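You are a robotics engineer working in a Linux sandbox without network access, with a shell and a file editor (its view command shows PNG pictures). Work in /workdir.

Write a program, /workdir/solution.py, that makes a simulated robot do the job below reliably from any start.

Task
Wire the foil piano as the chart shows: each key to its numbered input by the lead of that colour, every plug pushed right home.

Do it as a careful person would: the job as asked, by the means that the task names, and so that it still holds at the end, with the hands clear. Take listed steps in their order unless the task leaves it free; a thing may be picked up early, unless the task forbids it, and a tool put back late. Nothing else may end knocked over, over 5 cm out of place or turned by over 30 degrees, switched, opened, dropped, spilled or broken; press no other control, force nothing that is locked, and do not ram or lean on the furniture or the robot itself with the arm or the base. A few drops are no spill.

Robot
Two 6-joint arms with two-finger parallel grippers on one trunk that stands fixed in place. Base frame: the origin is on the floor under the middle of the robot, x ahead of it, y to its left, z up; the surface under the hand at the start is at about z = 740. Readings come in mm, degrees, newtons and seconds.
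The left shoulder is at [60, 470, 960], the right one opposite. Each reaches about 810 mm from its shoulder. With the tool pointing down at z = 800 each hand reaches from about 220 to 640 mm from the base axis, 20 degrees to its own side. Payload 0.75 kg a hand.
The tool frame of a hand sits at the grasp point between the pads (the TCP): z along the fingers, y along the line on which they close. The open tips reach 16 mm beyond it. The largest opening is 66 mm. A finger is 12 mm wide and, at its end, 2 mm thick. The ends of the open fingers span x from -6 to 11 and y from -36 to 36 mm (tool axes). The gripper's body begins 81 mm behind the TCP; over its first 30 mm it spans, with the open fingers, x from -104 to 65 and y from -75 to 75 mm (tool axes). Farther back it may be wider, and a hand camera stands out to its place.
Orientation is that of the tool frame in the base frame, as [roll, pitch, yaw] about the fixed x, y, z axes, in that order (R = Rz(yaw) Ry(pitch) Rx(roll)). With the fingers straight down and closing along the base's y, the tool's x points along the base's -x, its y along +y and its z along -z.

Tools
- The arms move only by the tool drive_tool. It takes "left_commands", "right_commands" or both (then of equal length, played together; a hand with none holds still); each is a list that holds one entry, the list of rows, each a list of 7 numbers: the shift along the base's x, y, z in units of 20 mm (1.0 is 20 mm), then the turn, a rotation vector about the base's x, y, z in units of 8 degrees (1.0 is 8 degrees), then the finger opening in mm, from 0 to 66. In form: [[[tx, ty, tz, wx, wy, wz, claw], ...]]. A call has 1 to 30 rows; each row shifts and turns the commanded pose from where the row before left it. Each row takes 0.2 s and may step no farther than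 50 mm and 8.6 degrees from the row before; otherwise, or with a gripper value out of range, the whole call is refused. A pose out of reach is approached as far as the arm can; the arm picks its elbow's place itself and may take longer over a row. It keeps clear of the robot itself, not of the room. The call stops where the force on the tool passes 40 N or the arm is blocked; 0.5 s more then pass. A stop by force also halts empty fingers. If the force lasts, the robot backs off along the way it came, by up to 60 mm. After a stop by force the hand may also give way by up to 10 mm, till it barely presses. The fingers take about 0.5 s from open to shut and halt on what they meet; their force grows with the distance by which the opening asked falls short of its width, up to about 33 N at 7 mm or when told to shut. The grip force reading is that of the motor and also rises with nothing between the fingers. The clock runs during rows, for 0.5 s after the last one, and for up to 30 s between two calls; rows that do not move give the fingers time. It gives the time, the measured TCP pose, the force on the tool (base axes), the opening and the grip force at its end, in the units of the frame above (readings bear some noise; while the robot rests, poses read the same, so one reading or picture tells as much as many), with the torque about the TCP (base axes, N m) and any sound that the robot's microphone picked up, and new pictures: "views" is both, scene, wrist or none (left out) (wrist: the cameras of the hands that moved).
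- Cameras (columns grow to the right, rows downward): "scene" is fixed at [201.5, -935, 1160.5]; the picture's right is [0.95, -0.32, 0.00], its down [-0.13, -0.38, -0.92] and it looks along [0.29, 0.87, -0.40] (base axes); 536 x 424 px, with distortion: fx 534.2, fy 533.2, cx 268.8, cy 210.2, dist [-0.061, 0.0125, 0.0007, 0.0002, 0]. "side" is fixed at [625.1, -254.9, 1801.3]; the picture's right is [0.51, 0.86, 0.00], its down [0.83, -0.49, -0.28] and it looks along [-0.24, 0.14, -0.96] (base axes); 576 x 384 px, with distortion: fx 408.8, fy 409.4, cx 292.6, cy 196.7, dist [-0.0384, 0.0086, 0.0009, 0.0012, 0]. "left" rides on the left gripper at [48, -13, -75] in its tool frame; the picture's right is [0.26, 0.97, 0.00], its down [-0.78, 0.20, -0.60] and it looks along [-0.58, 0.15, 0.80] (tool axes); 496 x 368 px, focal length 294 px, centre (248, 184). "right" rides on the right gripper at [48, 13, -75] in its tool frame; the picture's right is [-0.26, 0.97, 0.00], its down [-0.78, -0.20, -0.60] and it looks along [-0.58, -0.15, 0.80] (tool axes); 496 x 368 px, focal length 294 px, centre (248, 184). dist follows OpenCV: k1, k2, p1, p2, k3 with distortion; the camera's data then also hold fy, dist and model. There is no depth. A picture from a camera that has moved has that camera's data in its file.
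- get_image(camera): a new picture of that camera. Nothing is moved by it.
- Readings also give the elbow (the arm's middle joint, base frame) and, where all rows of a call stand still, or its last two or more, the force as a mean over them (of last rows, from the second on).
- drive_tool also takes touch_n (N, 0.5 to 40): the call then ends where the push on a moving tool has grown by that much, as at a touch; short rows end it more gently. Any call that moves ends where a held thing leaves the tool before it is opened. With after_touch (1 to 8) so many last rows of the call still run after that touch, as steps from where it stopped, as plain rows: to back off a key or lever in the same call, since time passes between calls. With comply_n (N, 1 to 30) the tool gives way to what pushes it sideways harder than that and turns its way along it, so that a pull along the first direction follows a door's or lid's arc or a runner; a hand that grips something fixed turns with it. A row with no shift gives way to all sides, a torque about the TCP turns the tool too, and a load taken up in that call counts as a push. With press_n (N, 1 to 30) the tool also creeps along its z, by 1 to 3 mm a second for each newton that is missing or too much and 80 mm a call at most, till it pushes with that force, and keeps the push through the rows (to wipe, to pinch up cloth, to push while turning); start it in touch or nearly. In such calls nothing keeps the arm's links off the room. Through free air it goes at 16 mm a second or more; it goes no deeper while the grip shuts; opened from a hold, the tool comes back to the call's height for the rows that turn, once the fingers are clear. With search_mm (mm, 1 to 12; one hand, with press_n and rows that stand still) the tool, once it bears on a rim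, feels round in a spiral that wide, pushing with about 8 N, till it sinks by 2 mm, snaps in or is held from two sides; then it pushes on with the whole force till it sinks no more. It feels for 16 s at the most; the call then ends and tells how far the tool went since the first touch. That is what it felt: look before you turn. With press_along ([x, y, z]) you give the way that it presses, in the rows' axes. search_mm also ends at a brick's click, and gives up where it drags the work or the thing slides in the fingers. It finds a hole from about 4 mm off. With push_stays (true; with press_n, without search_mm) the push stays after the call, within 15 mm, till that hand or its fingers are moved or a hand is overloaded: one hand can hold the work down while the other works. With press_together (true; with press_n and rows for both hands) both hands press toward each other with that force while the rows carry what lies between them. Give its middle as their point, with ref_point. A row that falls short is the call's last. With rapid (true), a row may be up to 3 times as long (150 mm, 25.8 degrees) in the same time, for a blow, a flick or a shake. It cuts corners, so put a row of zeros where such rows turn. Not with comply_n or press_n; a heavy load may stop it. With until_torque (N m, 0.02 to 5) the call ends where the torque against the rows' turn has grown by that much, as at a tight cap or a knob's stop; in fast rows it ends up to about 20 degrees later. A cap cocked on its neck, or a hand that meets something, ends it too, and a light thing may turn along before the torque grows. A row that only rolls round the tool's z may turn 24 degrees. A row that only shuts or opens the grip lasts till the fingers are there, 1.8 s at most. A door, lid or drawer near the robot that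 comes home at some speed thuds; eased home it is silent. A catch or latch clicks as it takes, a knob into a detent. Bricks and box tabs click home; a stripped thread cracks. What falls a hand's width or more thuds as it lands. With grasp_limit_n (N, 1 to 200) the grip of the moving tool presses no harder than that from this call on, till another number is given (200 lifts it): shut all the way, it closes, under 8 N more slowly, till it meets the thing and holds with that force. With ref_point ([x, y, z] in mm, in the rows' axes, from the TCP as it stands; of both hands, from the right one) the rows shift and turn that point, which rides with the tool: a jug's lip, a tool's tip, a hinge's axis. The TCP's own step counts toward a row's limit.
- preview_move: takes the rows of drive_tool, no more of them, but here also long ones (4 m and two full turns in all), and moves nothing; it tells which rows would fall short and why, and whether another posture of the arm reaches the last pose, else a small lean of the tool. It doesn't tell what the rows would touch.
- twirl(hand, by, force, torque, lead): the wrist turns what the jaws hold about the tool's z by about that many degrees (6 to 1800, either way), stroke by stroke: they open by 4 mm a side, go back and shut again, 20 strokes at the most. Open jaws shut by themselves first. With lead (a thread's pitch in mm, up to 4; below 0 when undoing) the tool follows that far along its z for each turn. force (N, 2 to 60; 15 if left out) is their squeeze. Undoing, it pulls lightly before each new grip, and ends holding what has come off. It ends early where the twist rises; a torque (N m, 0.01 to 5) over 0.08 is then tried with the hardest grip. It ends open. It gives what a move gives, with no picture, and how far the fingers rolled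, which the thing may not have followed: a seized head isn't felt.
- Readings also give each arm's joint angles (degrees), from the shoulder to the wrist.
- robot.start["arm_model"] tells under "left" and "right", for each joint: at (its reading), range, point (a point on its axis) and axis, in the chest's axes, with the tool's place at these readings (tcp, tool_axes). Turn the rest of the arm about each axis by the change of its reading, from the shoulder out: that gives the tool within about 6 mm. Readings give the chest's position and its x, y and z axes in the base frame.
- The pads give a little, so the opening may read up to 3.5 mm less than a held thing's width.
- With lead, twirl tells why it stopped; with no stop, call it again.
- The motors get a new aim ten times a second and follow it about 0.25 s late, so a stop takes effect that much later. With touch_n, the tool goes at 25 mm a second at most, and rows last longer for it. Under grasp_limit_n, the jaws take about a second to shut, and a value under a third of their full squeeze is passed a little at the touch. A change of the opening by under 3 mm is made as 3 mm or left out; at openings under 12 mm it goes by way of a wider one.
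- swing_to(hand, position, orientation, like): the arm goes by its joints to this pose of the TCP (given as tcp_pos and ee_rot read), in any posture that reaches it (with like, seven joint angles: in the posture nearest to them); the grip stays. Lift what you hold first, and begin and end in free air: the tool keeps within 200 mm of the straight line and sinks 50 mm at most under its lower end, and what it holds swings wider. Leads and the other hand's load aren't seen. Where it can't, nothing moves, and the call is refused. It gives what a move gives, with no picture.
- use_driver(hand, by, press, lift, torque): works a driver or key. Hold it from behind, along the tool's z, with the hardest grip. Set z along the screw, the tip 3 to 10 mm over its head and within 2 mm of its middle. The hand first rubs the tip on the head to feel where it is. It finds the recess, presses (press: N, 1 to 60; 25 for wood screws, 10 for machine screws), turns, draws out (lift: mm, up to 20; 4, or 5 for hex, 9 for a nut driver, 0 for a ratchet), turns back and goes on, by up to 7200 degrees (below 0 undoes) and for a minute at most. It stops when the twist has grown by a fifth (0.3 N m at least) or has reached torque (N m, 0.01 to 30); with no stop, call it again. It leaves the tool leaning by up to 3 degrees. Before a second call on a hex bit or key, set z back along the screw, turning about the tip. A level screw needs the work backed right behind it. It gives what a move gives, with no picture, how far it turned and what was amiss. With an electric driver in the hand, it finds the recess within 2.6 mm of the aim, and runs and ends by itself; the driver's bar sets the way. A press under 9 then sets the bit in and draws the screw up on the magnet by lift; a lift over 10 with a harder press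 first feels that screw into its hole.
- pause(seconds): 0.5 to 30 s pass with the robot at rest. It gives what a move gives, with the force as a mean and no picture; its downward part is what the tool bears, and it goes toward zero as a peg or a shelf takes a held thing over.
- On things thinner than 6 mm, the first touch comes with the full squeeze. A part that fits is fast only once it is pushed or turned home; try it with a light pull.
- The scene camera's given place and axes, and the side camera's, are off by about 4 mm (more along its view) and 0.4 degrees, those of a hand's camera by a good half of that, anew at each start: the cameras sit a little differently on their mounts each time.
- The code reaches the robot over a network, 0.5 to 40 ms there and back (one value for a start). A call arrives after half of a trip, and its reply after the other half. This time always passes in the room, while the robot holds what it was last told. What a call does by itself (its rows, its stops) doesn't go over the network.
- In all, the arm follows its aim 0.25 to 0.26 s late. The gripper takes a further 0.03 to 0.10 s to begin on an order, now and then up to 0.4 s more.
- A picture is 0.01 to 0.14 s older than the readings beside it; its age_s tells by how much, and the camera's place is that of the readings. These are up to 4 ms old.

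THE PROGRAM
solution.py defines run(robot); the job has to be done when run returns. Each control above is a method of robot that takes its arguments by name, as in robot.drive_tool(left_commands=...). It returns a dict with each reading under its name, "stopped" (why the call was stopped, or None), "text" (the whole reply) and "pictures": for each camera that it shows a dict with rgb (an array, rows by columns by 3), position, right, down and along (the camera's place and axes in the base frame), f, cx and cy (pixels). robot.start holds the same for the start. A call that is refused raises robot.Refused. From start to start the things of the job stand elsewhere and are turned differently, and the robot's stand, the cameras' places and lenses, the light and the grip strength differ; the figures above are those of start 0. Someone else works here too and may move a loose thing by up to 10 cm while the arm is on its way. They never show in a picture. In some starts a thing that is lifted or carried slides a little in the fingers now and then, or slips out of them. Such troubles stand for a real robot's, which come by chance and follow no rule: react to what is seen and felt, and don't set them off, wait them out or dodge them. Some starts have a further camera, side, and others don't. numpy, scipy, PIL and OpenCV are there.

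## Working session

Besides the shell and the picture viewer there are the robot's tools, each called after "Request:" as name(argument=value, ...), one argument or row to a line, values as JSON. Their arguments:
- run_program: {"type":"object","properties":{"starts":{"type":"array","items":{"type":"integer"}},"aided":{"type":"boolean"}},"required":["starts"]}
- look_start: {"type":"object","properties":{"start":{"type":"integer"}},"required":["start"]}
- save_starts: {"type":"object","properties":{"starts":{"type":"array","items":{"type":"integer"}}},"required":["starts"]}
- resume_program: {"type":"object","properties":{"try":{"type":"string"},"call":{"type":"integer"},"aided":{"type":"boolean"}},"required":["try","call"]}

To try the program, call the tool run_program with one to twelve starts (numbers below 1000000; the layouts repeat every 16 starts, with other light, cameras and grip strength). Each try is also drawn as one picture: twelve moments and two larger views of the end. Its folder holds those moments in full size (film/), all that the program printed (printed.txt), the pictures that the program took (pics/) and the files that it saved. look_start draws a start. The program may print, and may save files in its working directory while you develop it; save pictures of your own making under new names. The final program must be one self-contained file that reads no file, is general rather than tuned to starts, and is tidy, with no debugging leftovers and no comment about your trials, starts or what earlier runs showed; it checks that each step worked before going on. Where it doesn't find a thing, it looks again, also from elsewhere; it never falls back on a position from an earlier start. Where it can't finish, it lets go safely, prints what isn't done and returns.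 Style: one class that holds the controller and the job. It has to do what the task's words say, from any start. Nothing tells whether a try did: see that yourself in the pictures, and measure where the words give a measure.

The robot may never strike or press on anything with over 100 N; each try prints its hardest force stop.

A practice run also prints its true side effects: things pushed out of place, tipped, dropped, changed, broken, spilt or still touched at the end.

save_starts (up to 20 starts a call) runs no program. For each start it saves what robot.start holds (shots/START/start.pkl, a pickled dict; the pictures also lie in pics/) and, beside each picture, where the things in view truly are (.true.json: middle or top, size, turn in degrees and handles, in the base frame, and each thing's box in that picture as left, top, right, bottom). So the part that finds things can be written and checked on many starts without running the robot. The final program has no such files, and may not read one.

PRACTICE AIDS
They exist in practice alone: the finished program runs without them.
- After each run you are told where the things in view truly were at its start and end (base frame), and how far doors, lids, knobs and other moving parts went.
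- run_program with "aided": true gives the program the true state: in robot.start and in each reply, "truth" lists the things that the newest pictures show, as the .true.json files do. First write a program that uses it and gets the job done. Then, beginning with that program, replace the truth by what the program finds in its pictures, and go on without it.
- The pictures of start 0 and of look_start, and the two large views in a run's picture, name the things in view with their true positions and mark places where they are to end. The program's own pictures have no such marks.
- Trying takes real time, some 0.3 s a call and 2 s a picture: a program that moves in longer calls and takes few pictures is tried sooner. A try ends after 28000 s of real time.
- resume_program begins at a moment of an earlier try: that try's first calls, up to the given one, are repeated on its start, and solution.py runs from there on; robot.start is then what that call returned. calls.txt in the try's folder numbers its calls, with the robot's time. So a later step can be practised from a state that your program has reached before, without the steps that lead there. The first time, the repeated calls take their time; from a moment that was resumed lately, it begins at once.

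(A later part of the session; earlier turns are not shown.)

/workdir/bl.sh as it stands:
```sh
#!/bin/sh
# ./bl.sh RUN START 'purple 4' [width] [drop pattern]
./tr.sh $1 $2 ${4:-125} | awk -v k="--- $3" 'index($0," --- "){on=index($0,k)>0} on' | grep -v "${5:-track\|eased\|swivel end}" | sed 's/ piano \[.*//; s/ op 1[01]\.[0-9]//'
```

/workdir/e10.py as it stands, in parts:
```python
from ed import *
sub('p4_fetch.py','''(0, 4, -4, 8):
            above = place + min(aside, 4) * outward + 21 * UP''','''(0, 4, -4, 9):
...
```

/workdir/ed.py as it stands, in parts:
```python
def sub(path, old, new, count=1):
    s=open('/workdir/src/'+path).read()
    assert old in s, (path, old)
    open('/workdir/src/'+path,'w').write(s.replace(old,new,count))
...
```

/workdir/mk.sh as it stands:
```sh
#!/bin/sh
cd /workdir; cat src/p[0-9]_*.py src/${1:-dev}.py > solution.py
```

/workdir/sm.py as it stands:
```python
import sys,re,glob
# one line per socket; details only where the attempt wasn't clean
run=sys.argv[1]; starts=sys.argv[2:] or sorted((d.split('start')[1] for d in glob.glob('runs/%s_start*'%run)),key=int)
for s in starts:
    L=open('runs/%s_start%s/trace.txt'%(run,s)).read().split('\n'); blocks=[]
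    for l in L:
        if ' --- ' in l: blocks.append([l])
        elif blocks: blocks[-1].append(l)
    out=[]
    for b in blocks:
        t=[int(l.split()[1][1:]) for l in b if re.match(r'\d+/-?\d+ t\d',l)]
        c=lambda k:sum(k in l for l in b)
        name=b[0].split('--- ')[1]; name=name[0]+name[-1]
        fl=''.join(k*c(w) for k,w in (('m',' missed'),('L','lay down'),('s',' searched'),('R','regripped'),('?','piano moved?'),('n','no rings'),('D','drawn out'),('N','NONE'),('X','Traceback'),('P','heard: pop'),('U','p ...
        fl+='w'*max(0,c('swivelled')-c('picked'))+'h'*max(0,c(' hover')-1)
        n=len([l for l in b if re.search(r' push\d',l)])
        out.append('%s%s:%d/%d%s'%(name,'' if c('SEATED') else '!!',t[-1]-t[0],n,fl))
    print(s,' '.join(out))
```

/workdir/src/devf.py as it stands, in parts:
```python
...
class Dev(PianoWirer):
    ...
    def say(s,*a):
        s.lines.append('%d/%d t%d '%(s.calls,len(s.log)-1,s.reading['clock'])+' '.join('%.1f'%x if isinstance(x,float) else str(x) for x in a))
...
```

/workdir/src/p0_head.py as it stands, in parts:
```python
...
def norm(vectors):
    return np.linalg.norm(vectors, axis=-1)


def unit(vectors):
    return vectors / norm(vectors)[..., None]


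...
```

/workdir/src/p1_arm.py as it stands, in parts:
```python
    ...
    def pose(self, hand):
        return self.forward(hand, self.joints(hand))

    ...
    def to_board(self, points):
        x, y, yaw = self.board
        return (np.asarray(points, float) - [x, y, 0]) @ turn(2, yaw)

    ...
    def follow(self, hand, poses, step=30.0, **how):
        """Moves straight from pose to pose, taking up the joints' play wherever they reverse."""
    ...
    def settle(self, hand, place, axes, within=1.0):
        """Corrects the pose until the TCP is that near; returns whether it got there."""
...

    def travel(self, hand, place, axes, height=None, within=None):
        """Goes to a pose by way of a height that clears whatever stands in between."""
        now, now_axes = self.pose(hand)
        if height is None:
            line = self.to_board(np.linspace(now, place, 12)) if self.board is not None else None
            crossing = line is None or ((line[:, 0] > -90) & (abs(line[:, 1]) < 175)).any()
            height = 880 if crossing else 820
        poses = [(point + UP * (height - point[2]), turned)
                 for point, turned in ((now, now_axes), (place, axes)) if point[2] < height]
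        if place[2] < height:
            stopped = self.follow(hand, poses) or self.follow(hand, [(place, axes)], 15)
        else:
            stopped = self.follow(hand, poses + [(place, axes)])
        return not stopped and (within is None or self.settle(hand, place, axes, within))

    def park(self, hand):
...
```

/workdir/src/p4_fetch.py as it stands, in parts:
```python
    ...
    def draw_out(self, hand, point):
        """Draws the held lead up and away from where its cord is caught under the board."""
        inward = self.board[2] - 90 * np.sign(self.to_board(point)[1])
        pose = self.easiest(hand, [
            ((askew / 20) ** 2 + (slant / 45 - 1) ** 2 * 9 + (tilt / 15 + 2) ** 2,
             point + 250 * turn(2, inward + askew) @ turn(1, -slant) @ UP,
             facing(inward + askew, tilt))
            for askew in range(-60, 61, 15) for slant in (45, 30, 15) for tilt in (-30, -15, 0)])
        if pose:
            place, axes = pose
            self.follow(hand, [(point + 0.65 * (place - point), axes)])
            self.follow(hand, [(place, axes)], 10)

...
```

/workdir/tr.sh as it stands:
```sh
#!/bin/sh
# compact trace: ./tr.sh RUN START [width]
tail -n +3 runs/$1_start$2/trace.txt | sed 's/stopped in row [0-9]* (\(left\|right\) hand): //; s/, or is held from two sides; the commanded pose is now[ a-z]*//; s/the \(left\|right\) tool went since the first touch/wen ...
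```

```bash
cd /workdir && python sm.py 029 3004 3008 && ./bl.sh 029 3004 'yellow 1' 150 | head -40; echo; ./bl.sh 029 3004 'blue 5' 150 | head -30
```

```text
3004 yD:376/10LLss?DN%~@wwhh y1:455/5LLLsss?NNNP~~wwhhhh pG:108/8s p4:184/8s% bF:94/10 b5!!:331/0mmmLR??PU%% bF:50/10 b5!!:155/0mmm rC:282/16LsRNN%h r2:158/19R gE:170/10L g3:443/9LLL~wwwh aC:66/14RR yD:128/10s b5!!:434/0mLLLLNN~~ww
3008 yD:130/11sD y1:161/7Ls pG:118/10s p4:108/8s rC:158/8% r2!!:355/0mmmR?nNPU%@ rC:100/27sR r2!!:109/0% bF:116/9s b5:94/8 gE:367/39LsssRRRPUhh g3:116/7s r2:441/2mLLRN~~~www a2!!:65/0RN
255/57 t525 --- yellow 1
266/62 t545 examined r q 0.95 at [-8.9 -2. 785.6] yaw -142 slope -4 | err [0.4 -1.4 -0.5] tilt 86 true 90
270/62 t553 lowered by 2.3 raised -0.6 aside 0
272/62 t557 lay down right [-106.3 50. 773.8] yaw -180.0 lean 85.6
289/64 t596 examined l q 0.79 at [-116.2 48. 769.5] yaw -180 slope -11 | err [-1.4 -1. 0.1] tilt 79 true 90
294/64 t604 lowered by 1.8 raised 5.5 aside 0
296/64 t607 hoist [-75. 100. 1060.]
297/64 t607 drive None ['heard: pop']
299/65 t615 picked l q 0.87 lean 90.9 mid [4.8 0.6 10.5] | err [2.7 -1.5 0.3] tilt 104 true 103
306/65 t628 swivel blocked 11.7
308/66 t630 swivelled l q 0.89 lean 101.3 mid [5.1 0.4 9.5] | err [-52.3 -28.5 -0.2] tilt 63 true 61
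312/66 t636 swivel blocked 15.5
314/67 t638 swivelled l q 0.89 lean 102.0 mid [5.1 0.5 9.7] | err [-51.4 -29.4 0. ] tilt 64 true 62
323/67 t650 swivel blocked 10.2
325/68 t652 swivelled l q 0.84 lean 107.4 mid [5.1 0.5 8.1] | err [-51.4 -30.3 0.2] tilt 69 true 68
325/68 t652 lay down left [-64.9 179.8 758. ] yaw 112.6 lean 107.4
334/69 t678 piano moved? [-34.5 -1.6 9.5] [3, 4, 5, 6, 7, 15, 16, 17]
351/75 t722 examined l q 1.00 at [-80.4 70.2 767.3] yaw -67 slope 1 | err [-0.2 1.2 -1.7] tilt 91 true 90
359/75 t735 lowered by 6.8 raised 3.3 aside 0
361/75 t738 hoist [-79.7 117.5 1060. ]
364/76 t748 picked l q 1.00 lean 96.1 mid [9.8 0.2 8.4] | err [2.9 0.7 2.3] tilt 98 true 92
375/77 t770 swivelled l q 1.00 lean 30.7 mid [7.5 0.3 11.3] | err [2.6 1.2 1. ] tilt 1 true 2
380/79 t782 hover l q 1.00 lean 36.3 mid [6.6 0.6 14.8] yaw -5 | err [0.2 0.5 -2.3] tilt 6 true 1
389/79 t795 lowered tip [-0.6 -0.1 -3.8] rot [-0. -0.2 0.3] F [-1.7 1.1 -0.3]
390/79 t795 drive it sank and bears again['went: [0.4, 0.5, -5.6]']
390/79 t800 searched tip [0.6 -0.5 -9.4] rot [-0.4 -1.2 0.2] F [-0.3 0.9 1.2]
391/80 t800 at left NONE 10.9
393/81 t804 again l q 0.82 lean 35.7 mid [7. 0.5 13.8] | err [0.7 1. -1.4] tilt 1 true 3
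397/83 t809 hover left NONE 10.9
399/84 t813 again l q 1.00 lean 34.7 mid [6.6 0.6 14. ] | err [1.5 0.9 -1.9] tilt 1 true 1
403/86 t818 hover left NONE 10.9
404/86 t821 lay down left [-123.5 223.1 756.5] yaw 102.3 lean 34.7
404/86 t821 FAULT loose
420/89 t855 examined l q 1.00 at [-69.4 176.6 749.1] yaw 55 slope -1 | err [1.5 0.4 0.1] tilt 89 true 74
425/89 t864 lowered by 1.8 raised 3.1 aside 0
427/89 t867 hoist [-79.7 117.5 1060. ]
429/90 t872 picked l q 1.00 lean 75.2 mid [5.5 0.6 6.8] | err [3.2 0.9 0.1] tilt 75 true 74
439/91 t891 swivelled l q 1.00 lean 21.0 mid [7.3 0.5 5.2] | err [2.8 1.1 0.4] tilt 9 true 9
442/92 t900 FAULT loose
446/93 t905 hover l q 1.00 lean 24.2 mid [6. 0.9 7.9] yaw 4 | err [2.6 0.2 -2.7] tilt 4 true 0

681/137 t1366 --- blue 5
686/139 t1378 examined r q 1.00 at [-51.8 -166. 752.1] yaw -90 slope -7 | err [-0. -0.9 1.8] tilt 83 true 70
694/139 t1394 lowered by 2.6 raised 6.1 aside 0
695/139 t1396 missed 0.0 14.1
701/141 t1410 examined r q 0.89 at [-54.3 -163.9 753. ] yaw -94 slope -4 | err [0.1 -1. 1.9] tilt 86 true 67
707/141 t1423 lowered by 2.8 raised 7.0 aside 0
709/141 t1426 hoist [-75. -100. 1060.]
711/142 t1432 picked r q 0.68 lean 70.0 mid [10.3 0.2 11.7] | err [-47.8 -36.6 0.7] tilt 67 true 73
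712/142 t1434 FAULT drop at [-87.4 -99.8 1012.1]
716/143 t1443 piano moved? [-45.4 -45.5 -6.4] [6, 7, 9, 17, 18, 19]
721/145 t1455 examined r q 0.66 at [-2.3 -167.6 742.5] yaw 78 slope 7 | err [-5.7 0.3 -7.3] tilt 97 true 70
725/145 t1462 lowered by 3.0 raised -3.5 aside 0
727/145 t1465 hoist [-75. -100. 1060.]
730/146 t1476 picked r q 0.89 lean 58.9 mid [8.6 0.2 12.9] | err [-22.3 -8.2 1.7] tilt 59 true 59
734/146 t1485 swivel blocked 17.2
736/147 t1487 swivelled r q 0.95 lean 56.3 mid [9.3 0.3 12. ] | err [-21.6 4.6 0.3] tilt 18 true 22
748/149 t1506 swivelled r q 0.92 lean -7.8 mid [2.7 -0. 14.4] | err [-20.3 3.8 1.1] tilt 38 true 41
748/149 t1506 lay down right [-123.5 -223.1 756.5] yaw -102.3 lean -7.8
759/150 t1530 piano moved? [-17.1 -11.2 -4.9] [2, 6, 7, 9, 10, 11, 17, 18, 19]
764/152 t1541 examined r q 0.89 at [-92.1 -178.2 747.8] yaw -61 slope 9 | err [-1.6 1.4 2.1] tilt 99 true 90
768/152 t1548 lowered by 3.9 raised 1.8 aside 0
770/152 t1551 hoist [-75. -100. 1060.]
774/154 t1559 picked r q 0.63 lean 85.4 mid [12.8 -1.5 8.3] | err [0.6 2.5 1.8] tilt 84 true 84
781/154 t1568 FAULT drop at [-177.6 -101. 851. ]
784/154 t1572 swivel blocked 70.6
798/159 t1604 examined r q 0.78 at [-155.1 -113.8 743. ] yaw -15 slope -4 | err [-1.1 1.1 2.9] tilt 86 true 83
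799/159 t1606 blocked 38.2 0
802/159 t1613 blocked 20.9 4
805/159 t1616 blocked 23.2 -4
808/159 t1620 blocked 30.9 9
```

```bash
cd /workdir && cat mkx.py src/x_res.py fin.py ed.py pv.py
```

```text
# mkx.py RUN START VIEW seconds 'code' : solution.py that goes on from the state at that logged view
import sys,pickle,os,numpy as np
run,start,n,secs,code=sys.argv[1:6]
st,L=pickle.load(open('runs/%s_start%s/log.pkl'%(run,start),'rb')); v=L[int(n)]
st['filled']=v['filled']; st['board']=v['board']; st['home']=set(v['filled'])
s0=pickle.load(open('shots/0/start.pkl','rb')); s0={k:x for k,x in s0.items() if k!='truth'}
s0['pictures']={k:{a:b for a,b in p.items() if a!='rgb'} for k,p in s0['pictures'].items()}
os.system('./mk.sh')
x=open('src/x_res.py').read().replace("CFG=json.load(open('/workdir/exp.json')) if os.path.exists('/workdir/exp.json') else CFG_","CFG=%r\nSTATE=%r"%({'for':float(secs),'code':code},pickle.dumps((st,s0)).hex()))
open('solution.py','a').write(x); print('call',v['call'])

import json,os
CFG=json.load(open('/workdir/exp.json')) if os.path.exists('/workdir/exp.json') else CFG_
class Exp(Dev):
    def __init__(s,robot):
        st,start=pickle.loads(bytes.fromhex(STATE))
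        class R:
            Refused=robot.Refused
            def __getattr__(r,k): return getattr(robot,k)
        r=R(); r.start=start; super().__init__(r); s.__dict__.update(st)
        s.reading.update(robot.pause(seconds=0.5))
        global CAP; CAP=s.reading['clock']+CFG['for']
    def run(s): exec(CFG['code'],globals(),{'s':s})
import glob,re,ast
src=''.join(open(f).read() for f in sorted(glob.glob('/workdir/src/p[0-9]_*.py')))
out=[l for l in src.split('\n') if not re.match(r'\s*(else: )?self\.(say|probe|mark|state|seated)\(',l)]
txt='\n'.join(out).rstrip('\n')+'\n\n\ndef run(robot):\n    PianoWirer(robot).run()\n'
ast.parse(txt)
open('/workdir/solution.py','w').write(txt)
for i,l in enumerate(txt.split('\n'),1):
    if len(l)>100: print('long',i,len(l),l.strip()[:80])
t=ast.parse(txt)
for f in ast.walk(t):
    if isinstance(f,ast.FunctionDef):
        st={n.id for n in ast.walk(f) if isinstance(n,ast.Name) and isinstance(n.ctx,ast.Store)}|{a.arg for a in f.args.args}
        ld={n.id for n in ast.walk(f) if isinstance(n,ast.Name) and isinstance(n.ctx,ast.Load)}
        u=st-ld-{'_','self'}
        if u: print('unused',f.name,u)
        if len(re.findall(r'\b'+f.name+r'\b',txt))<2: print('uncalled',f.name)
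for n in t.body:
    if isinstance(n,ast.Assign):
        for m in ast.walk(n.targets[0]):
            if isinstance(m,ast.Name) and len(re.findall(r'\b'+m.id+r'\b',txt))<2: print('unused const',m.id)
print(len(txt.split('\n')),'lines')
def sub(path, old, new, count=1):
    s=open('/workdir/src/'+path).read()
    assert old in s, (path, old)
    open('/workdir/src/'+path,'w').write(s.replace(old,new,count))
def span(path, first, last, new):
    s=open('/workdir/src/'+path).read()
    a=s.index(first); b=s.index(last,a) if last else len(s)
    open('/workdir/src/'+path,'w').write(s[:a]+new+s[b:])
# pv.py out cols scale run:idx ...   montage of logged hand pictures
from ld import *
C={}; ims=[]
for a in sys.argv[4:]:
    r,s,i=a.split(':'); k='%s_start%s'%(r,s)
    if k not in C: C[k]=load(k)
    im=np.clip(C[k][1][int(i)].rgb[...,::-1]*1.3,0,255).astype(np.uint8); cv2.putText(im,a,(3,14),0,0.5,(0,255,255),1); ims.append(im)
mont(ims,sys.argv[1],int(sys.argv[2]),float(sys.argv[3]))
```

```bash
cd /workdir && cp -r src /tmp/src_bak6 && python - <<'E'
from ed import *
sub('p1_arm.py','def travel(self, hand, place, axes, height=None, within=None):','def travel(self, hand, place, axes, height=None, **how):')
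sub('p1_arm.py','''            stopped = self.follow(hand, poses) or self.follow(hand, [(place, axes)], 15)
        else:
            stopped = self.follow(hand, poses + [(place, axes)])
        return not stopped and (within is None or self.settle(hand, place, axes, within))
''','''            return not (self.follow(hand, poses, **how)
                        or self.follow(hand, [(place, axes)], 15, **how))
        return not self.follow(hand, poses + [(place, axes)], **how)
''')
sub('p4_fetch.py','''        if pose:
            self.travel(hand, *pose, 920)
''','''        start = self.pose(hand)[0]
        if pose and not self.travel(hand, *pose, 920, touch_n=7):
            place, axes = self.pose(hand)
            self.say('   TAUT', self.to_board(place), self.force, 'left', norm(place - pose[0]))
            self.follow(hand, [(place + 30 * unit(start - place), axes)])
''')
E
grep -n "within" src/p*.py; grep -n "travel(" src/p*.py; python mkx.py 029 3004 64 90 "
s.grip['left']=66.0
plug=s.plugs_in(s.snap('left'),'yellow')[0]
s.probe('examined','left','yellow',plug,None)
s.pick('left',plug); s.serve('left','yellow',5)"
```

```text
src/p1_arm.py:141:    def settle(self, hand, place, axes, within=1.0):
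src/p1_arm.py:146:            if norm(place - now) <= within and askew <= 1.5 * within:
src/p1_arm.py:148:            if self.follow(hand, [(place, axes if askew > within else now_axes)]):
src/p1_arm.py:150:        return norm(place - self.pose(hand)[0]) <= 3 * within
src/p2_see.py:135:        """(pixel, point) of each ring within a square on the level of a socket row, best first."""
src/p2_see.py:180:        """(pixel, point) of a label within reach of its place as a list, empty if it isn't seen."""
src/p2_see.py:251:        """{mark: pixel} of the marks that are seen within reach of their places and agree."""
src/p3_plug.py:82:        shape turns the unknowns, expected within spread of start, into middle and pin direction.
src/p5_insert.py:271:        Returns the hand, or None if no plug is found within reach.
src/p1_arm.py:152:    def travel(self, hand, place, axes, height=None, **how):
src/p1_arm.py:170:            self.travel(hand, place, facing(0, 0))
src/p2_see.py:129:        self.travel(hand, *pose)
src/p4_fetch.py:65:            self.travel(hand, place, pose[1], None if norm(place - self.pose(hand)[0]) > 60 else 0)
src/p4_fetch.py:198:        if pose and not self.travel(hand, *pose, 920, touch_n=7):
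src/p4_fetch.py:250:        self.travel(hand, np.r_[place[:2], 830], axes, 860)
src/p5_insert.py:29:        if not self.travel(hand, place + 28 * UP, axes):
src/p5_insert.py:206:            self.travel(hand, place - 50 * axes[:, 2], axes, 890)
src/p5_insert.py:234:            self.travel(hand, place - back * turn(2, yaw)[:, 0], axes, 875)
src/p5_insert.py:240:        if self.travel(hand, *self.plug_pose(socket, held.tip, held.pin, yaw, 18), 0):
call 289
```

Request:
resume_program(
  try="029_start3004",
  call=289,
  aided=true,
)

```text
start 3004: the program ran to its end; ended at 688 s after 45 calls; force stops 0; side effects: pn yellow lead a is still touched; pn yellow lead is still touched; picture: runs/030_start3004/film.png
truly, at the start (base frame, mm): red patch lead middle [558.0, 281.0, 743.0]; red plug middle [444.0, 282.0, 746.0], turned 103.0 degrees; red plug middle [459.0, 244.0, 746.0], turned 95.0 degrees; yellow patch lead middle [412.0, 114.0, 743.0]; yellow plug middle [331.0, 189.0, 746.0], turned 58.0 degrees; yellow plug middle [310.0, 155.0, 746.0], turned 58.0 degrees; green patch lead middle [540.0, 331.0, 744.0]; green plug middle [442.0, 377.0, 746.0], turned 70.0 degrees; green plug middle [430.0, 338.0, 746.0], turned 78.0 degrees; blue patch lead middle [571.0, -322.0, 744.0]; blue plug middle [462.0, -321.0, 746.0], turned 103.0 degrees; blue plug middle [466.0, -363.0, 746.0], turned 100.0 degrees; purple patch lead middle [467.0, -307.0, 743.0]; purple plug middle [359.0, -287.0, 746.0], turned 90.0 degrees; purple plug middle [360.0, -327.0, 746.0], turned 90.0 degrees; foil piano middle [464.0, -52.0, 767.0], turned -94.0 degrees
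truly, at the end (base frame, mm): red patch lead middle [558.0, 281.0, 743.0]; red plug middle [444.0, 282.0, 746.0], turned 103.0 degrees; red plug middle [459.0, 244.0, 746.0], turned 95.0 degrees; yellow patch lead middle [504.0, 26.0, 817.0]; yellow plug middle [552.0, 42.0, 804.0], turned 15.0 degrees; green patch lead middle [540.0, 331.0, 744.0]; green plug middle [442.0, 377.0, 746.0], turned 70.0 degrees; green plug middle [430.0, 338.0, 746.0], turned 78.0 degrees; blue patch lead middle [571.0, -322.0, 744.0]; blue plug middle [462.0, -321.0, 746.0], turned 103.0 degrees; blue plug middle [466.0, -363.0, 746.0], turned 100.0 degrees; purple patch lead middle [467.0, -307.0, 743.0]; purple plug middle [359.0, -287.0, 746.0], turned 90.0 degrees; purple plug middle [360.0, -327.0, 746.0], turned 90.0 degrees; foil piano middle [465.0, -52.0, 766.0], turned -94.0 degrees; wiring chart middle [792.0, -32.0, 873.0], turned -103.0 degrees
filled 1 heard {'snap'} calls 44 pics 6 cpu 4 clock 687.7
```

```bash
cd /workdir && ./tr.sh 030 3004 160 | head -30
```

```text
10/0 t612 hoist [-75. 100. 1060.]
11/0 t621 TAUT [-77.3 82.3 1024.7] [2.8 -5. 1.2] left 39.6
13/1 t623 picked l q 0.79 lean 89.9 mid [5.2 -0.1 8.6] op 11.2 | err [2.1 0.4 3. ] tilt 96 true 97 piano [465.0, -52.0] -4.0
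20/1 t639 limit 3 aim 30 swivel end [-0.6 2.4 -0.2] (100, 0)
23/2 t642 swivelled l q 0.79 lean 38.6 mid [4.2 -0. 10.4] op 11.2 | err [4.5 -0.9 2.7] tilt 8 true 13
26/3 t651 track [6, 7, 16] [0.2 -0.5 0.2 0.1] res 0.4
28/4 t654 hover l q 0.89 lean 41.0 mid [3.2 0.3 13.1] op 11.2 yaw -7 | err [-1.6 -0.2 -0.9] tilt 3 true 5
28/4 t654 track [6] [-0.1 -0.1 -0. 0. ] res 0.0
33/4 t662 lowered tip [0.5 -1.1 -4.6] rot [-0.1 -0.3 -0.1] F [2. -0.3 0.3] op 10.9
34/4 t662 drive it sank and bears again['went: [0.4, -0.4, -3.5]']
34/4 t671 searched tip [0.7 -0.9 -8.1] rot [0.2 -0.3 0.5] F [-1.6 -0.5 0. ] op 10.9
35/5 t671 at l q 0.87 true-sock [1.3 -1.1 18. ] | err [-2.2 -0.1 -0.7] tilt 13 true 4
35/5 t671 engaged? [-4.9 0.6 7.5] 28.2 0.9
36/5 t673 push8,0,0 tip [0.7 -1. -8.2] rot [0.2 -0. 0. ] F [-0.1 0.3 5.9] op 10.9
37/5 t675 push13,0,0 tip [0.7 -1.2 -8.5] rot [-0.3 0.1 -0.1] F [2.7 -1.8 12.6] op 10.9
38/5 t677 push16,0,0 tip [0.6 -1.2 -8.8] rot [-0.2 -0.1 -0.1] F [0.7 1. 15.9] op 10.9
39/5 t679 push17,3,0 tip [-1.9 -1.3 -11.4] rot [0.4 3.1 0.3] F [-2.1 1.4 16.9] op 10.9
40/5 t679 drive None ['heard: snap']
40/5 t680 push17,-3,0 tip [-0.6 -0.8 -16.3] rot [0.1 -2.1 -0.2] F [4.7 -3.4 15. ] op 10.9
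41/5 t682 push15,0,0 tip [-1.2 -1.1 -16.4] rot [-0.3 -0.8 -0.1] F [1.2 0.8 14. ] op 10.9
42/5 t684 push19,0,0 tip [-1.6 -1. -16.8] rot [-0.1 0.3 0. ] F [0.9 0.4 19.3] op 10.9
43/5 t686 push19,2,0 tip [-2.4 -1.1 -16.9] rot [0.3 1.8 0.1] F [-0.4 -0.1 20.4] op 10.9
44/5 t687 push19,-2,0 tip [-0.7 -1. -19.2] rot [-0. -1.4 0.1] F [5. -3.9 19.5] op 11.2
```

```bash
cd /workdir && ./mk.sh && python -c "import ast;ast.parse(open('solution.py').read())"
```

```text
(no output)
```

Request:
run_program(
  starts=[4000,4001,4002,4003,4004,4005,4006,4007],
  aided=true,
)

```text
start 4000: the program ran to its end; ended at 1537 s after 718 calls; force stops 0; side effects: none; picture: runs/031_start4000/film.png
truly, at the start (base frame, mm): red patch lead middle [581.0, 135.0, 743.0]; red plug middle [478.0, 174.0, 746.0], turned 80.0 degrees; red plug middle [471.0, 134.0, 746.0], turned 80.0 degrees; yellow patch lead middle [452.0, 32.0, 743.0]; yellow plug middle [359.0, 90.0, 746.0], turned 69.0 degrees; yellow plug middle [344.0, 52.0, 746.0], turned 69.0 degrees; green patch lead middle [443.0, 263.0, 743.0]; green plug middle [338.0, 231.0, 746.0], turned 117.0 degrees; green plug middle [356.0, 196.0, 746.0], turned 117.0 degrees; blue patch lead middle [544.0, -499.0, 743.0]; blue plug middle [452.0, -439.0, 746.0], turned 67.0 degrees; blue plug middle [436.0, -475.0, 746.0], turned 67.0 degrees; purple patch lead middle [485.0, -388.0, 743.0]; purple plug middle [375.0, -386.0, 746.0], turned 99.0 degrees; purple plug middle [382.0, -425.0, 746.0], turned 99.0 degrees; foil piano middle [509.0, -148.0, 767.0], turned -84.0 degrees
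truly, at the end (base frame, mm): red patch lead middle [540.0, -97.0, 808.0]; red plug middle [583.0, -90.0, 804.0], turned -72.0 degrees; red plug middle [488.0, -50.0, 792.0], turned 29.0 degrees; yellow patch lead middle [547.0, -71.0, 819.0]; yellow plug middle [578.0, -40.0, 804.0], turned -37.0 degrees; yellow plug middle [493.0, -99.0, 792.0], turned 104.0 degrees; green patch lead middle [559.0, -93.0, 834.0]; green plug middle [498.0, -149.0, 792.0], turned 130.0 degrees; green plug middle [588.0, -140.0, 804.0], turned 146.0 degrees; blue patch lead middle [546.0, -206.0, 811.0]; blue plug middle [598.0, -239.0, 804.0], turned 73.0 degrees; blue plug middle [503.0, -199.0, 792.0], turned 96.0 degrees; purple patch lead middle [558.0, -190.0, 804.0]; purple plug middle [593.0, -190.0, 804.0], turned 39.0 degrees; purple plug middle [508.0, -249.0, 792.0], turned 76.0 degrees; small servo middle [366.0, -765.0, 756.0], turned -90.0 degrees
All ten plugs are home.
filled 10 heard {'snap'} calls 718 pics 120 cpu 83 clock 1536.8

start 4001: the program ran to its end; ended at 2168 s after 1036 calls; force stops 0; side effects: none; picture: runs/031_start4001/film.png
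truly, at the start (base frame, mm): red patch lead middle [569.0, 294.0, 744.0]; red plug middle [462.0, 306.0, 749.0], turned 95.0 degrees; red plug middle [461.0, 262.0, 746.0], turned 100.0 degrees; yellow patch lead middle [407.0, 287.0, 743.0]; yellow plug middle [301.0, 256.0, 746.0], turned 117.0 degrees; yellow plug middle [319.0, 220.0, 746.0], turned 117.0 degrees; green patch lead middle [555.0, 400.0, 743.0]; green plug middle [454.0, 415.0, 746.0], turned 89.0 degrees; green plug middle [440.0, 379.0, 746.0], turned 98.0 degrees; blue patch lead middle [555.0, -301.0, 743.0]; blue plug middle [449.0, -270.0, 746.0], turned 84.0 degrees; blue plug middle [445.0, -310.0, 746.0], turned 84.0 degrees; purple patch lead middle [527.0, -229.0, 743.0]; purple plug middle [426.0, -185.0, 746.0], turned 77.0 degrees; purple plug middle [417.0, -224.0, 746.0], turned 77.0 degrees; foil piano middle [403.0, -1.0, 766.0], turned -94.0 degrees
truly, at the end (base frame, mm): red patch lead middle [498.0, 69.0, 821.0]; red plug middle [400.0, 100.0, 792.0], turned 93.0 degrees; red plug middle [487.0, 43.0, 804.0], turned 108.0 degrees; yellow patch lead middle [479.0, 92.0, 822.0]; yellow plug middle [396.0, 50.0, 792.0], turned 79.0 degrees; yellow plug middle [491.0, 93.0, 804.0], turned 115.0 degrees; green patch lead middle [426.0, -38.0, 824.0]; green plug middle [483.0, -7.0, 804.0], turned 6.0 degrees; green plug middle [393.0, 0.0, 792.0], turned 90.0 degrees; blue patch lead middle [437.0, -55.0, 815.0]; blue plug middle [476.0, -106.0, 804.0], turned 49.0 degrees; blue plug middle [389.0, -50.0, 792.0], turned 74.0 degrees; purple patch lead middle [473.0, -116.0, 813.0]; purple plug middle [480.0, -56.0, 804.0], turned 49.0 degrees; purple plug middle [385.0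, -100.0, 792.0], turned 90.0 degrees; small servo middle [316.0, -615.0, 756.0], turned -90.0 degrees
All ten plugs are home.
filled 10 heard {'snap'} calls 1036 pics 186 cpu 113 clock 2167.7

start 4002: the program ran to its end; ended at 2023 s after 919 calls; force stops 0; side effects: none; picture: runs/031_start4002/film.png
truly, at the start (base frame, mm): red patch lead middle [457.0, 213.0, 743.0]; red plug middle [350.0, 194.0, 746.0], turned 113.0 degrees; red plug middle [362.0, 155.0, 746.0], turned 112.0 degrees; yellow patch lead middle [514.0, 9.0, 743.0]; yellow plug middle [406.0, 32.0, 746.0], turned 89.0 degrees; yellow plug middle [405.0, -8.0, 746.0], turned 89.0 degrees; green patch lead middle [534.0, 279.0, 744.0]; green plug middle [423.0, 287.0, 746.0], turned 97.0 degrees; green plug middle [430.0, 240.0, 747.0], turned 101.0 degrees; blue patch lead middle [444.0, -517.0, 744.0]; blue plug middle [346.0, -466.0, 746.0], turned 74.0 degrees; blue plug middle [334.0, -505.0, 746.0], turned 72.0 degrees; purple patch lead middle [388.0, -447.0, 743.0]; purple plug middle [301.0, -372.0, 746.0], turned 59.0 degrees; purple plug middle [289.0, -412.0, 746.0], turned 56.0 degrees; foil piano middle [438.0, -179.0, 766.0], turned -87.0 degrees
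truly, at the end (base frame, mm): red patch lead middle [496.0, -129.0, 824.0]; red plug middle [517.0, -125.0, 804.0], turned 153.0 degrees; red plug middle [425.0, -78.0, 792.0], turned 20.0 degrees; yellow patch lead middle [497.0, -89.0, 821.0]; yellow plug middle [516.0, -75.0, 804.0], turned -43.0 degrees; yellow plug middle [426.0, -128.0, 792.0], turned 87.0 degrees; green patch lead middle [471.0, -164.0, 806.0]; green plug middle [519.0, -175.0, 804.0], turned -70.0 degrees; green plug middle [428.0, -178.0, 792.0], turned 99.0 degrees; blue patch lead middle [459.0, -268.0, 816.0]; blue plug middle [522.0, -275.0, 804.0], turned -116.0 degrees; blue plug middle [430.0, -228.0, 792.0], turned 100.0 degrees; purple patch lead middle [475.0, -219.0, 804.0]; purple plug middle [521.0, -225.0, 804.0], turned -151.0 degrees; purple plug middle [431.0, -278.0, 792.0], turned 68.0 degrees; small servo middle [316.0, -765.0, 756.0], turned -90.0 degrees
All ten plugs are home.
filled 10 heard {'snap'} calls 919 pics 159 cpu 104 clock 2023.4

start 4003: the program ran to its end; ended at 1774 s after 867 calls; force stops 0; side effects: none; picture: runs/031_start4003/film.png
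truly, at the start (base frame, mm): red patch lead middle [434.0, 254.0, 743.0]; red plug middle [326.0, 276.0, 746.0], turned 89.0 degrees; red plug middle [325.0, 236.0, 746.0], turned 89.0 degrees; yellow patch lead middle [431.0, 129.0, 743.0]; yellow plug middle [341.0, 191.0, 746.0], turned 65.0 degrees; yellow plug middle [324.0, 155.0, 746.0], turned 64.0 degrees; green patch lead middle [525.0, 373.0, 743.0]; green plug middle [415.0, 360.0, 746.0], turned 107.0 degrees; green plug middle [427.0, 322.0, 746.0], turned 107.0 degrees; blue patch lead middle [430.0, -311.0, 743.0]; blue plug middle [323.0, -332.0, 746.0], turned 115.0 degrees; blue plug middle [336.0, -370.0, 746.0], turned 111.0 degrees; purple patch lead middle [450.0, -233.0, 743.0]; purple plug middle [331.0, -243.0, 746.0], turned 104.0 degrees; purple plug middle [360.0, -272.0, 746.0], turned 99.0 degrees; foil piano middle [423.0, -64.0, 767.0], turned -85.0 degrees
truly, at the end (base frame, mm): red patch lead middle [447.0, -7.0, 811.0]; red plug middle [404.0, 35.0, 792.0], turned 81.0 degrees; red plug middle [498.0, -8.0, 804.0], turned 96.0 degrees; yellow patch lead middle [474.0, -23.0, 818.0]; yellow plug middle [408.0, -15.0, 792.0], turned 102.0 degrees; yellow plug middle [495.0, 42.0, 804.0], turned -83.0 degrees; green patch lead middle [451.0, -33.0, 816.0]; green plug middle [412.0, -65.0, 792.0], turned 60.0 degrees; green plug middle [502.0, -58.0, 804.0], turned -52.0 degrees; blue patch lead middle [459.0, -130.0, 824.0]; blue plug middle [510.0, -158.0, 804.0], turned 3.0 degrees; blue plug middle [416.0, -115.0, 792.0], turned 99.0 degrees; purple patch lead middle [484.0, -101.0, 820.0]; purple plug middle [419.0, -165.0, 792.0], turned 82.0 degrees; purple plug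 middle [506.0, -108.0, 804.0], turned -121.0 degrees; small servo middle [316.0, -665.0, 756.0], turned -90.0 degrees
All ten plugs are home.
filled 10 heard {'snap'} calls 867 pics 150 cpu 93 clock 1774.2

start 4004: the program ran to its end; ended at 1654 s after 772 calls; force stops 0; side effects: none; picture: runs/031_start4004/film.png
truly, at the start (base frame, mm): red patch lead middle [448.0, 160.0, 743.0]; red plug middle [339.0, 179.0, 746.0], turned 91.0 degrees; red plug middle [340.0, 139.0, 746.0], turned 91.0 degrees; yellow patch lead middle [489.0, 37.0, 743.0]; yellow plug middle [388.0, 79.0, 746.0], turned 78.0 degrees; yellow plug middle [379.0, 39.0, 746.0], turned 78.0 degrees; green patch lead middle [432.0, 317.0, 743.0]; green plug middle [334.0, 267.0, 746.0], turned 128.0 degrees; green plug middle [358.0, 236.0, 746.0], turned 128.0 degrees; blue patch lead middle [503.0, -482.0, 743.0]; blue plug middle [402.0, -437.0, 746.0], turned 76.0 degrees; blue plug middle [393.0, -476.0, 746.0], turned 76.0 degrees; purple patch lead middle [437.0, -369.0, 743.0]; purple plug middle [332.0, -338.0, 746.0], turned 84.0 degrees; purple plug middle [327.0, -378.0, 746.0], turned 84.0 degrees; foil piano middle [487.0, -137.0, 767.0], turned -87.0 degrees
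truly, at the end (base frame, mm): red patch lead middle [498.0, -73.0, 831.0]; red plug middle [472.0, -38.0, 792.0], turned 36.0 degrees; red plug middle [565.0, -84.0, 804.0], turned 171.0 degrees; yellow patch lead middle [534.0, -46.0, 812.0]; yellow plug middle [563.0, -34.0, 804.0], turned -105.0 degrees; yellow plug middle [474.0, -88.0, 792.0], turned 87.0 degrees; green patch lead middle [521.0, -103.0, 829.0]; green plug middle [476.0, -138.0, 792.0], turned 47.0 degrees; green plug middle [567.0, -134.0, 804.0], turned 127.0 degrees; blue patch lead middle [522.0, -199.0, 808.0]; blue plug middle [571.0, -234.0, 803.0], turned 117.0 degrees; blue plug middle [478.0, -188.0, 792.0], turned 71.0 degrees; purple patch lead middle [519.0, -190.0, 807.0]; purple plug middle [480.0, -238.0, 791.0], turned 61.0 degrees; purple plug middle [569.0, -184.0, 803.0], turned -81.0 degrees; small servo middle [316.0, -765.0, 756.0], turned -90.0 degrees
All ten plugs are home.
filled 10 heard {'snap'} calls 772 pics 137 cpu 91 clock 1654.5

start 4005: the program ran to its end; ended at 1518 s after 741 calls; force stops 0; side effects: none; picture: runs/031_start4005/film.png
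truly, at the start (base frame, mm): red patch lead middle [521.0, 269.0, 743.0]; red plug middle [432.0, 334.0, 746.0], turned 65.0 degrees; red plug middle [415.0, 297.0, 746.0], turned 65.0 degrees; yellow patch lead middle [386.0, 169.0, 743.0]; yellow plug middle [294.0, 230.0, 746.0], turned 67.0 degrees; yellow plug middle [279.0, 193.0, 746.0], turned 66.0 degrees; green patch lead middle [428.0, 412.0, 743.0]; green plug middle [322.0, 385.0, 746.0], turned 115.0 degrees; green plug middle [339.0, 348.0, 746.0], turned 115.0 degrees; blue patch lead middle [522.0, -383.0, 743.0]; blue plug middle [443.0, -306.0, 746.0], turned 56.0 degrees; blue plug middle [421.0, -339.0, 746.0], turned 56.0 degrees; purple patch lead middle [430.0, -267.0, 743.0]; purple plug middle [323.0, -245.0, 746.0], turned 85.0 degrees; purple plug middle [320.0, -285.0, 746.0], turned 85.0 degrees; foil piano middle [436.0, 10.0, 767.0], turned -86.0 degrees
truly, at the end (base frame, mm): red patch lead middle [475.0, 76.0, 802.0]; red plug middle [512.0, 66.0, 804.0], turned -47.0 degrees; red plug middle [418.0, 110.0, 792.0], turned 100.0 degrees; yellow patch lead middle [445.0, 97.0, 823.0]; yellow plug middle [422.0, 60.0, 792.0], turned 93.0 degrees; yellow plug middle [509.0, 116.0, 804.0], turned 112.0 degrees; green patch lead middle [458.0, -1.0, 817.0]; green plug middle [425.0, 10.0, 792.0], turned 99.0 degrees; green plug middle [515.0, 16.0, 804.0], turned 149.0 degrees; blue patch lead middle [478.0, -35.0, 811.0]; blue plug middle [522.0, -84.0, 804.0], turned 74.0 degrees; blue plug middle [428.0, -40.0, 792.0], turned 108.0 degrees; purple patch lead middle [481.0, -44.0, 809.0]; purple plug middle [519.0, -34.0, 804.0], turned 76.0 degrees; purple plug middle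 [431.0, -90.0, 792.0], turned 87.0 degrees; small servo middle [316.0, -615.0, 756.0], turned -90.0 degrees
All ten plugs are home.
filled 10 heard {'snap'} calls 741 pics 135 cpu 85 clock 1518.0

start 4006: the program ran to its end; ended at 1506 s after 701 calls; force stops 0; side effects: none; picture: runs/031_start4006/film.png
truly, at the start (base frame, mm): red patch lead middle [555.0, 400.0, 743.0]; red plug middle [450.0, 366.0, 746.0], turned 118.0 degrees; red plug middle [469.0, 331.0, 746.0], turned 118.0 degrees; yellow patch lead middle [398.0, 278.0, 743.0]; yellow plug middle [290.0, 260.0, 746.0], turned 110.0 degrees; yellow plug middle [303.0, 223.0, 746.0], turned 110.0 degrees; green patch lead middle [416.0, 393.0, 743.0]; green plug middle [321.0, 448.0, 746.0], turned 70.0 degrees; green plug middle [308.0, 411.0, 746.0], turned 70.0 degrees; blue patch lead middle [531.0, -312.0, 743.0]; blue plug middle [427.0, -274.0, 746.0], turned 80.0 degrees; blue plug middle [421.0, -313.0, 746.0], turned 80.0 degrees; purple patch lead middle [487.0, -194.0, 743.0]; purple plug middle [378.0, -179.0, 746.0], turned 93.0 degrees; purple plug middle [380.0, -219.0, 746.0], turned 93.0 degrees; foil piano middle [405.0, 43.0, 766.0], turned -92.0 degrees
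truly, at the end (base frame, mm): red patch lead middle [434.0, 101.0, 808.0]; red plug middle [396.0, 144.0, 792.0], turned 101.0 degrees; red plug middle [485.0, 91.0, 804.0], turned 98.0 degrees; yellow patch lead middle [446.0, 135.0, 804.0]; yellow plug middle [394.0, 94.0, 792.0], turned 79.0 degrees; yellow plug middle [487.0, 141.0, 804.0], turned 135.0 degrees; green patch lead middle [437.0, 17.0, 821.0]; green plug middle [484.0, 42.0, 804.0], turned -82.0 degrees; green plug middle [393.0, 44.0, 792.0], turned 80.0 degrees; blue patch lead middle [452.0, -4.0, 815.0]; blue plug middle [481.0, -58.0, 803.0], turned 82.0 degrees; blue plug middle [392.0, -6.0, 792.0], turned 79.0 degrees; purple patch lead middle [443.0, -1.0, 803.0]; purple plug middle [483.0, -9.0, 804.0], turned 48.0 degrees; purple plug middle [391.0, -56.0, 792.0], turned 96.0 degrees; small servo middle [316.0, -565.0, 756.0], turned -90.0 degrees
All ten plugs are home.
filled 10 heard {'snap'} calls 701 pics 127 cpu 76 clock 1505.6

start 4007: the program ran to its end; ended at 1573 s after 747 calls; force stops 0; side effects: none; picture: runs/031_start4007/film.png
truly, at the start (base frame, mm): red patch lead middle [520.0, 241.0, 743.0]; red plug middle [412.0, 266.0, 746.0], turned 88.0 degrees; red plug middle [411.0, 226.0, 746.0], turned 88.0 degrees; yellow patch lead middle [441.0, 161.0, 743.0]; yellow plug middle [331.0, 162.0, 746.0], turned 100.0 degrees; yellow plug middle [338.0, 123.0, 746.0], turned 100.0 degrees; green patch lead middle [467.0, 396.0, 743.0]; green plug middle [359.0, 381.0, 746.0], turned 108.0 degrees; green plug middle [371.0, 343.0, 746.0], turned 108.0 degrees; blue patch lead middle [515.0, -485.0, 743.0]; blue plug middle [440.0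, -405.0, 746.0], turned 54.0 degrees; blue plug middle [416.0, -437.0, 746.0], turned 54.0 degrees; purple patch lead middle [449.0, -281.0, 743.0]; purple plug middle [339.0, -278.0, 746.0], turned 99.0 degrees; purple plug middle [346.0, -318.0, 746.0], turned 99.0 degrees; foil piano middle [421.0, -53.0, 766.0], turned -86.0 degrees
truly, at the end (base frame, mm): red patch lead middle [503.0, 28.0, 825.0]; red plug middle [404.0, 46.0, 792.0], turned 101.0 degrees; red plug middle [498.0, 1.0, 804.0], turned 84.0 degrees; yellow patch lead middle [447.0, 10.0, 816.0]; yellow plug middle [407.0, -4.0, 792.0], turned 96.0 degrees; yellow plug middle [495.0, 51.0, 804.0], turned 170.0 degrees; green patch lead middle [459.0, -33.0, 811.0]; green plug middle [410.0, -54.0, 792.0], turned 71.0 degrees; green plug middle [501.0, -48.0, 804.0], turned -178.0 degrees; blue patch lead middle [464.0, -100.0, 819.0]; blue plug middle [507.0, -148.0, 804.0], turned 82.0 degrees; blue plug middle [414.0, -104.0, 792.0], turned 79.0 degrees; purple patch lead middle [466.0, -96.0, 805.0]; purple plug middle [504.0, -98.0, 803.0], turned 46.0 degrees; purple plug middle [417.0, -154.0, 792.0], turned 78.0 degrees; small servo middle [316.0, -665.0, 756.0], turned -90.0 degrees
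All ten plugs are home.
filled 10 heard {'snap'} calls 747 pics 125 cpu 82 clock 1572.5
```

```bash
cd /workdir && python sm.py 031 && grep -c hoist runs/031_*/trace.txt | tr '\n' ' ' && grep -H TAUT runs/031_*/trace.txt | sed 's/runs.031_start//; s/.trace.txt//' | cut -c1-120
```

```text
4000 yD:124/10sD y1:169/9Ls pG:139/11 p4:113/10s bF:124/13s b5:98/9s rC:167/12Ls r2:127/14s gE:162/9L g3:156/11s
4001 yD:137/8s y1:107/9s pG:125/10s p4:113/11s bF:126/9s b5:100/7 rC:119/11 r2:129/15R gE:255/43ssRRRPUh g3!!:382/0LLRNPU gE:65/10s g3:337/7mLsNh
4002 pG:112/8 p4:188/8Ls yD:131/7s y1:247/36LsRR bF:112/8 b5:110/6s rC:281/7LL r2!!:148/0RPU rC:70/11s r2:116/7s gE:175/8L g3:158/8s
4003 pG:112/7sD p4:116/8s bF:309/56sRRRRRPUh b5:107/11 yD:130/9D y1:245/16Lsh rC:139/11s r2:111/9s gE:112/7 g3:223/10L
4004 yD:123/10sD y1:248/9LL rC:123/7s r2:142/9s bF:127/7s b5:107/12 gE:164/12L g3:166/10Ls pG:133/7s p4:153/8s
4005 yD:114/11D y1:187/11ssNhh pG:157/23sR p4:111/11 rC:116/10 r2:160/11ssh bF:137/11s b5:107/12 gE:119/11 g3:154/8
4006 yD:115/10 y1:169/17ssNh pG:135/9s p4:122/11s rC:131/11s r2:107/9s bF:125/9s b5:114/11s gE:112/8 g3:179/5s
4007 yD:137/11s y1:107/10 pG:132/11s p4:113/11s rC:125/9s r2:118/10s bF:130/11 b5:112/11s gE:120/10 g3:315/12LLs
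runs/031_start4000/trace.txt:10 runs/031_start4001/trace.txt:16 runs/031_start4002/trace.txt:13 runs/031_start4003/trace.txt:11 runs/031_start4004/trace.txt:11 runs/031_start4005/trace.txt:10 runs/031_start4006/trace.txt:10 runs/031_start4007/trace.txt:11 
```

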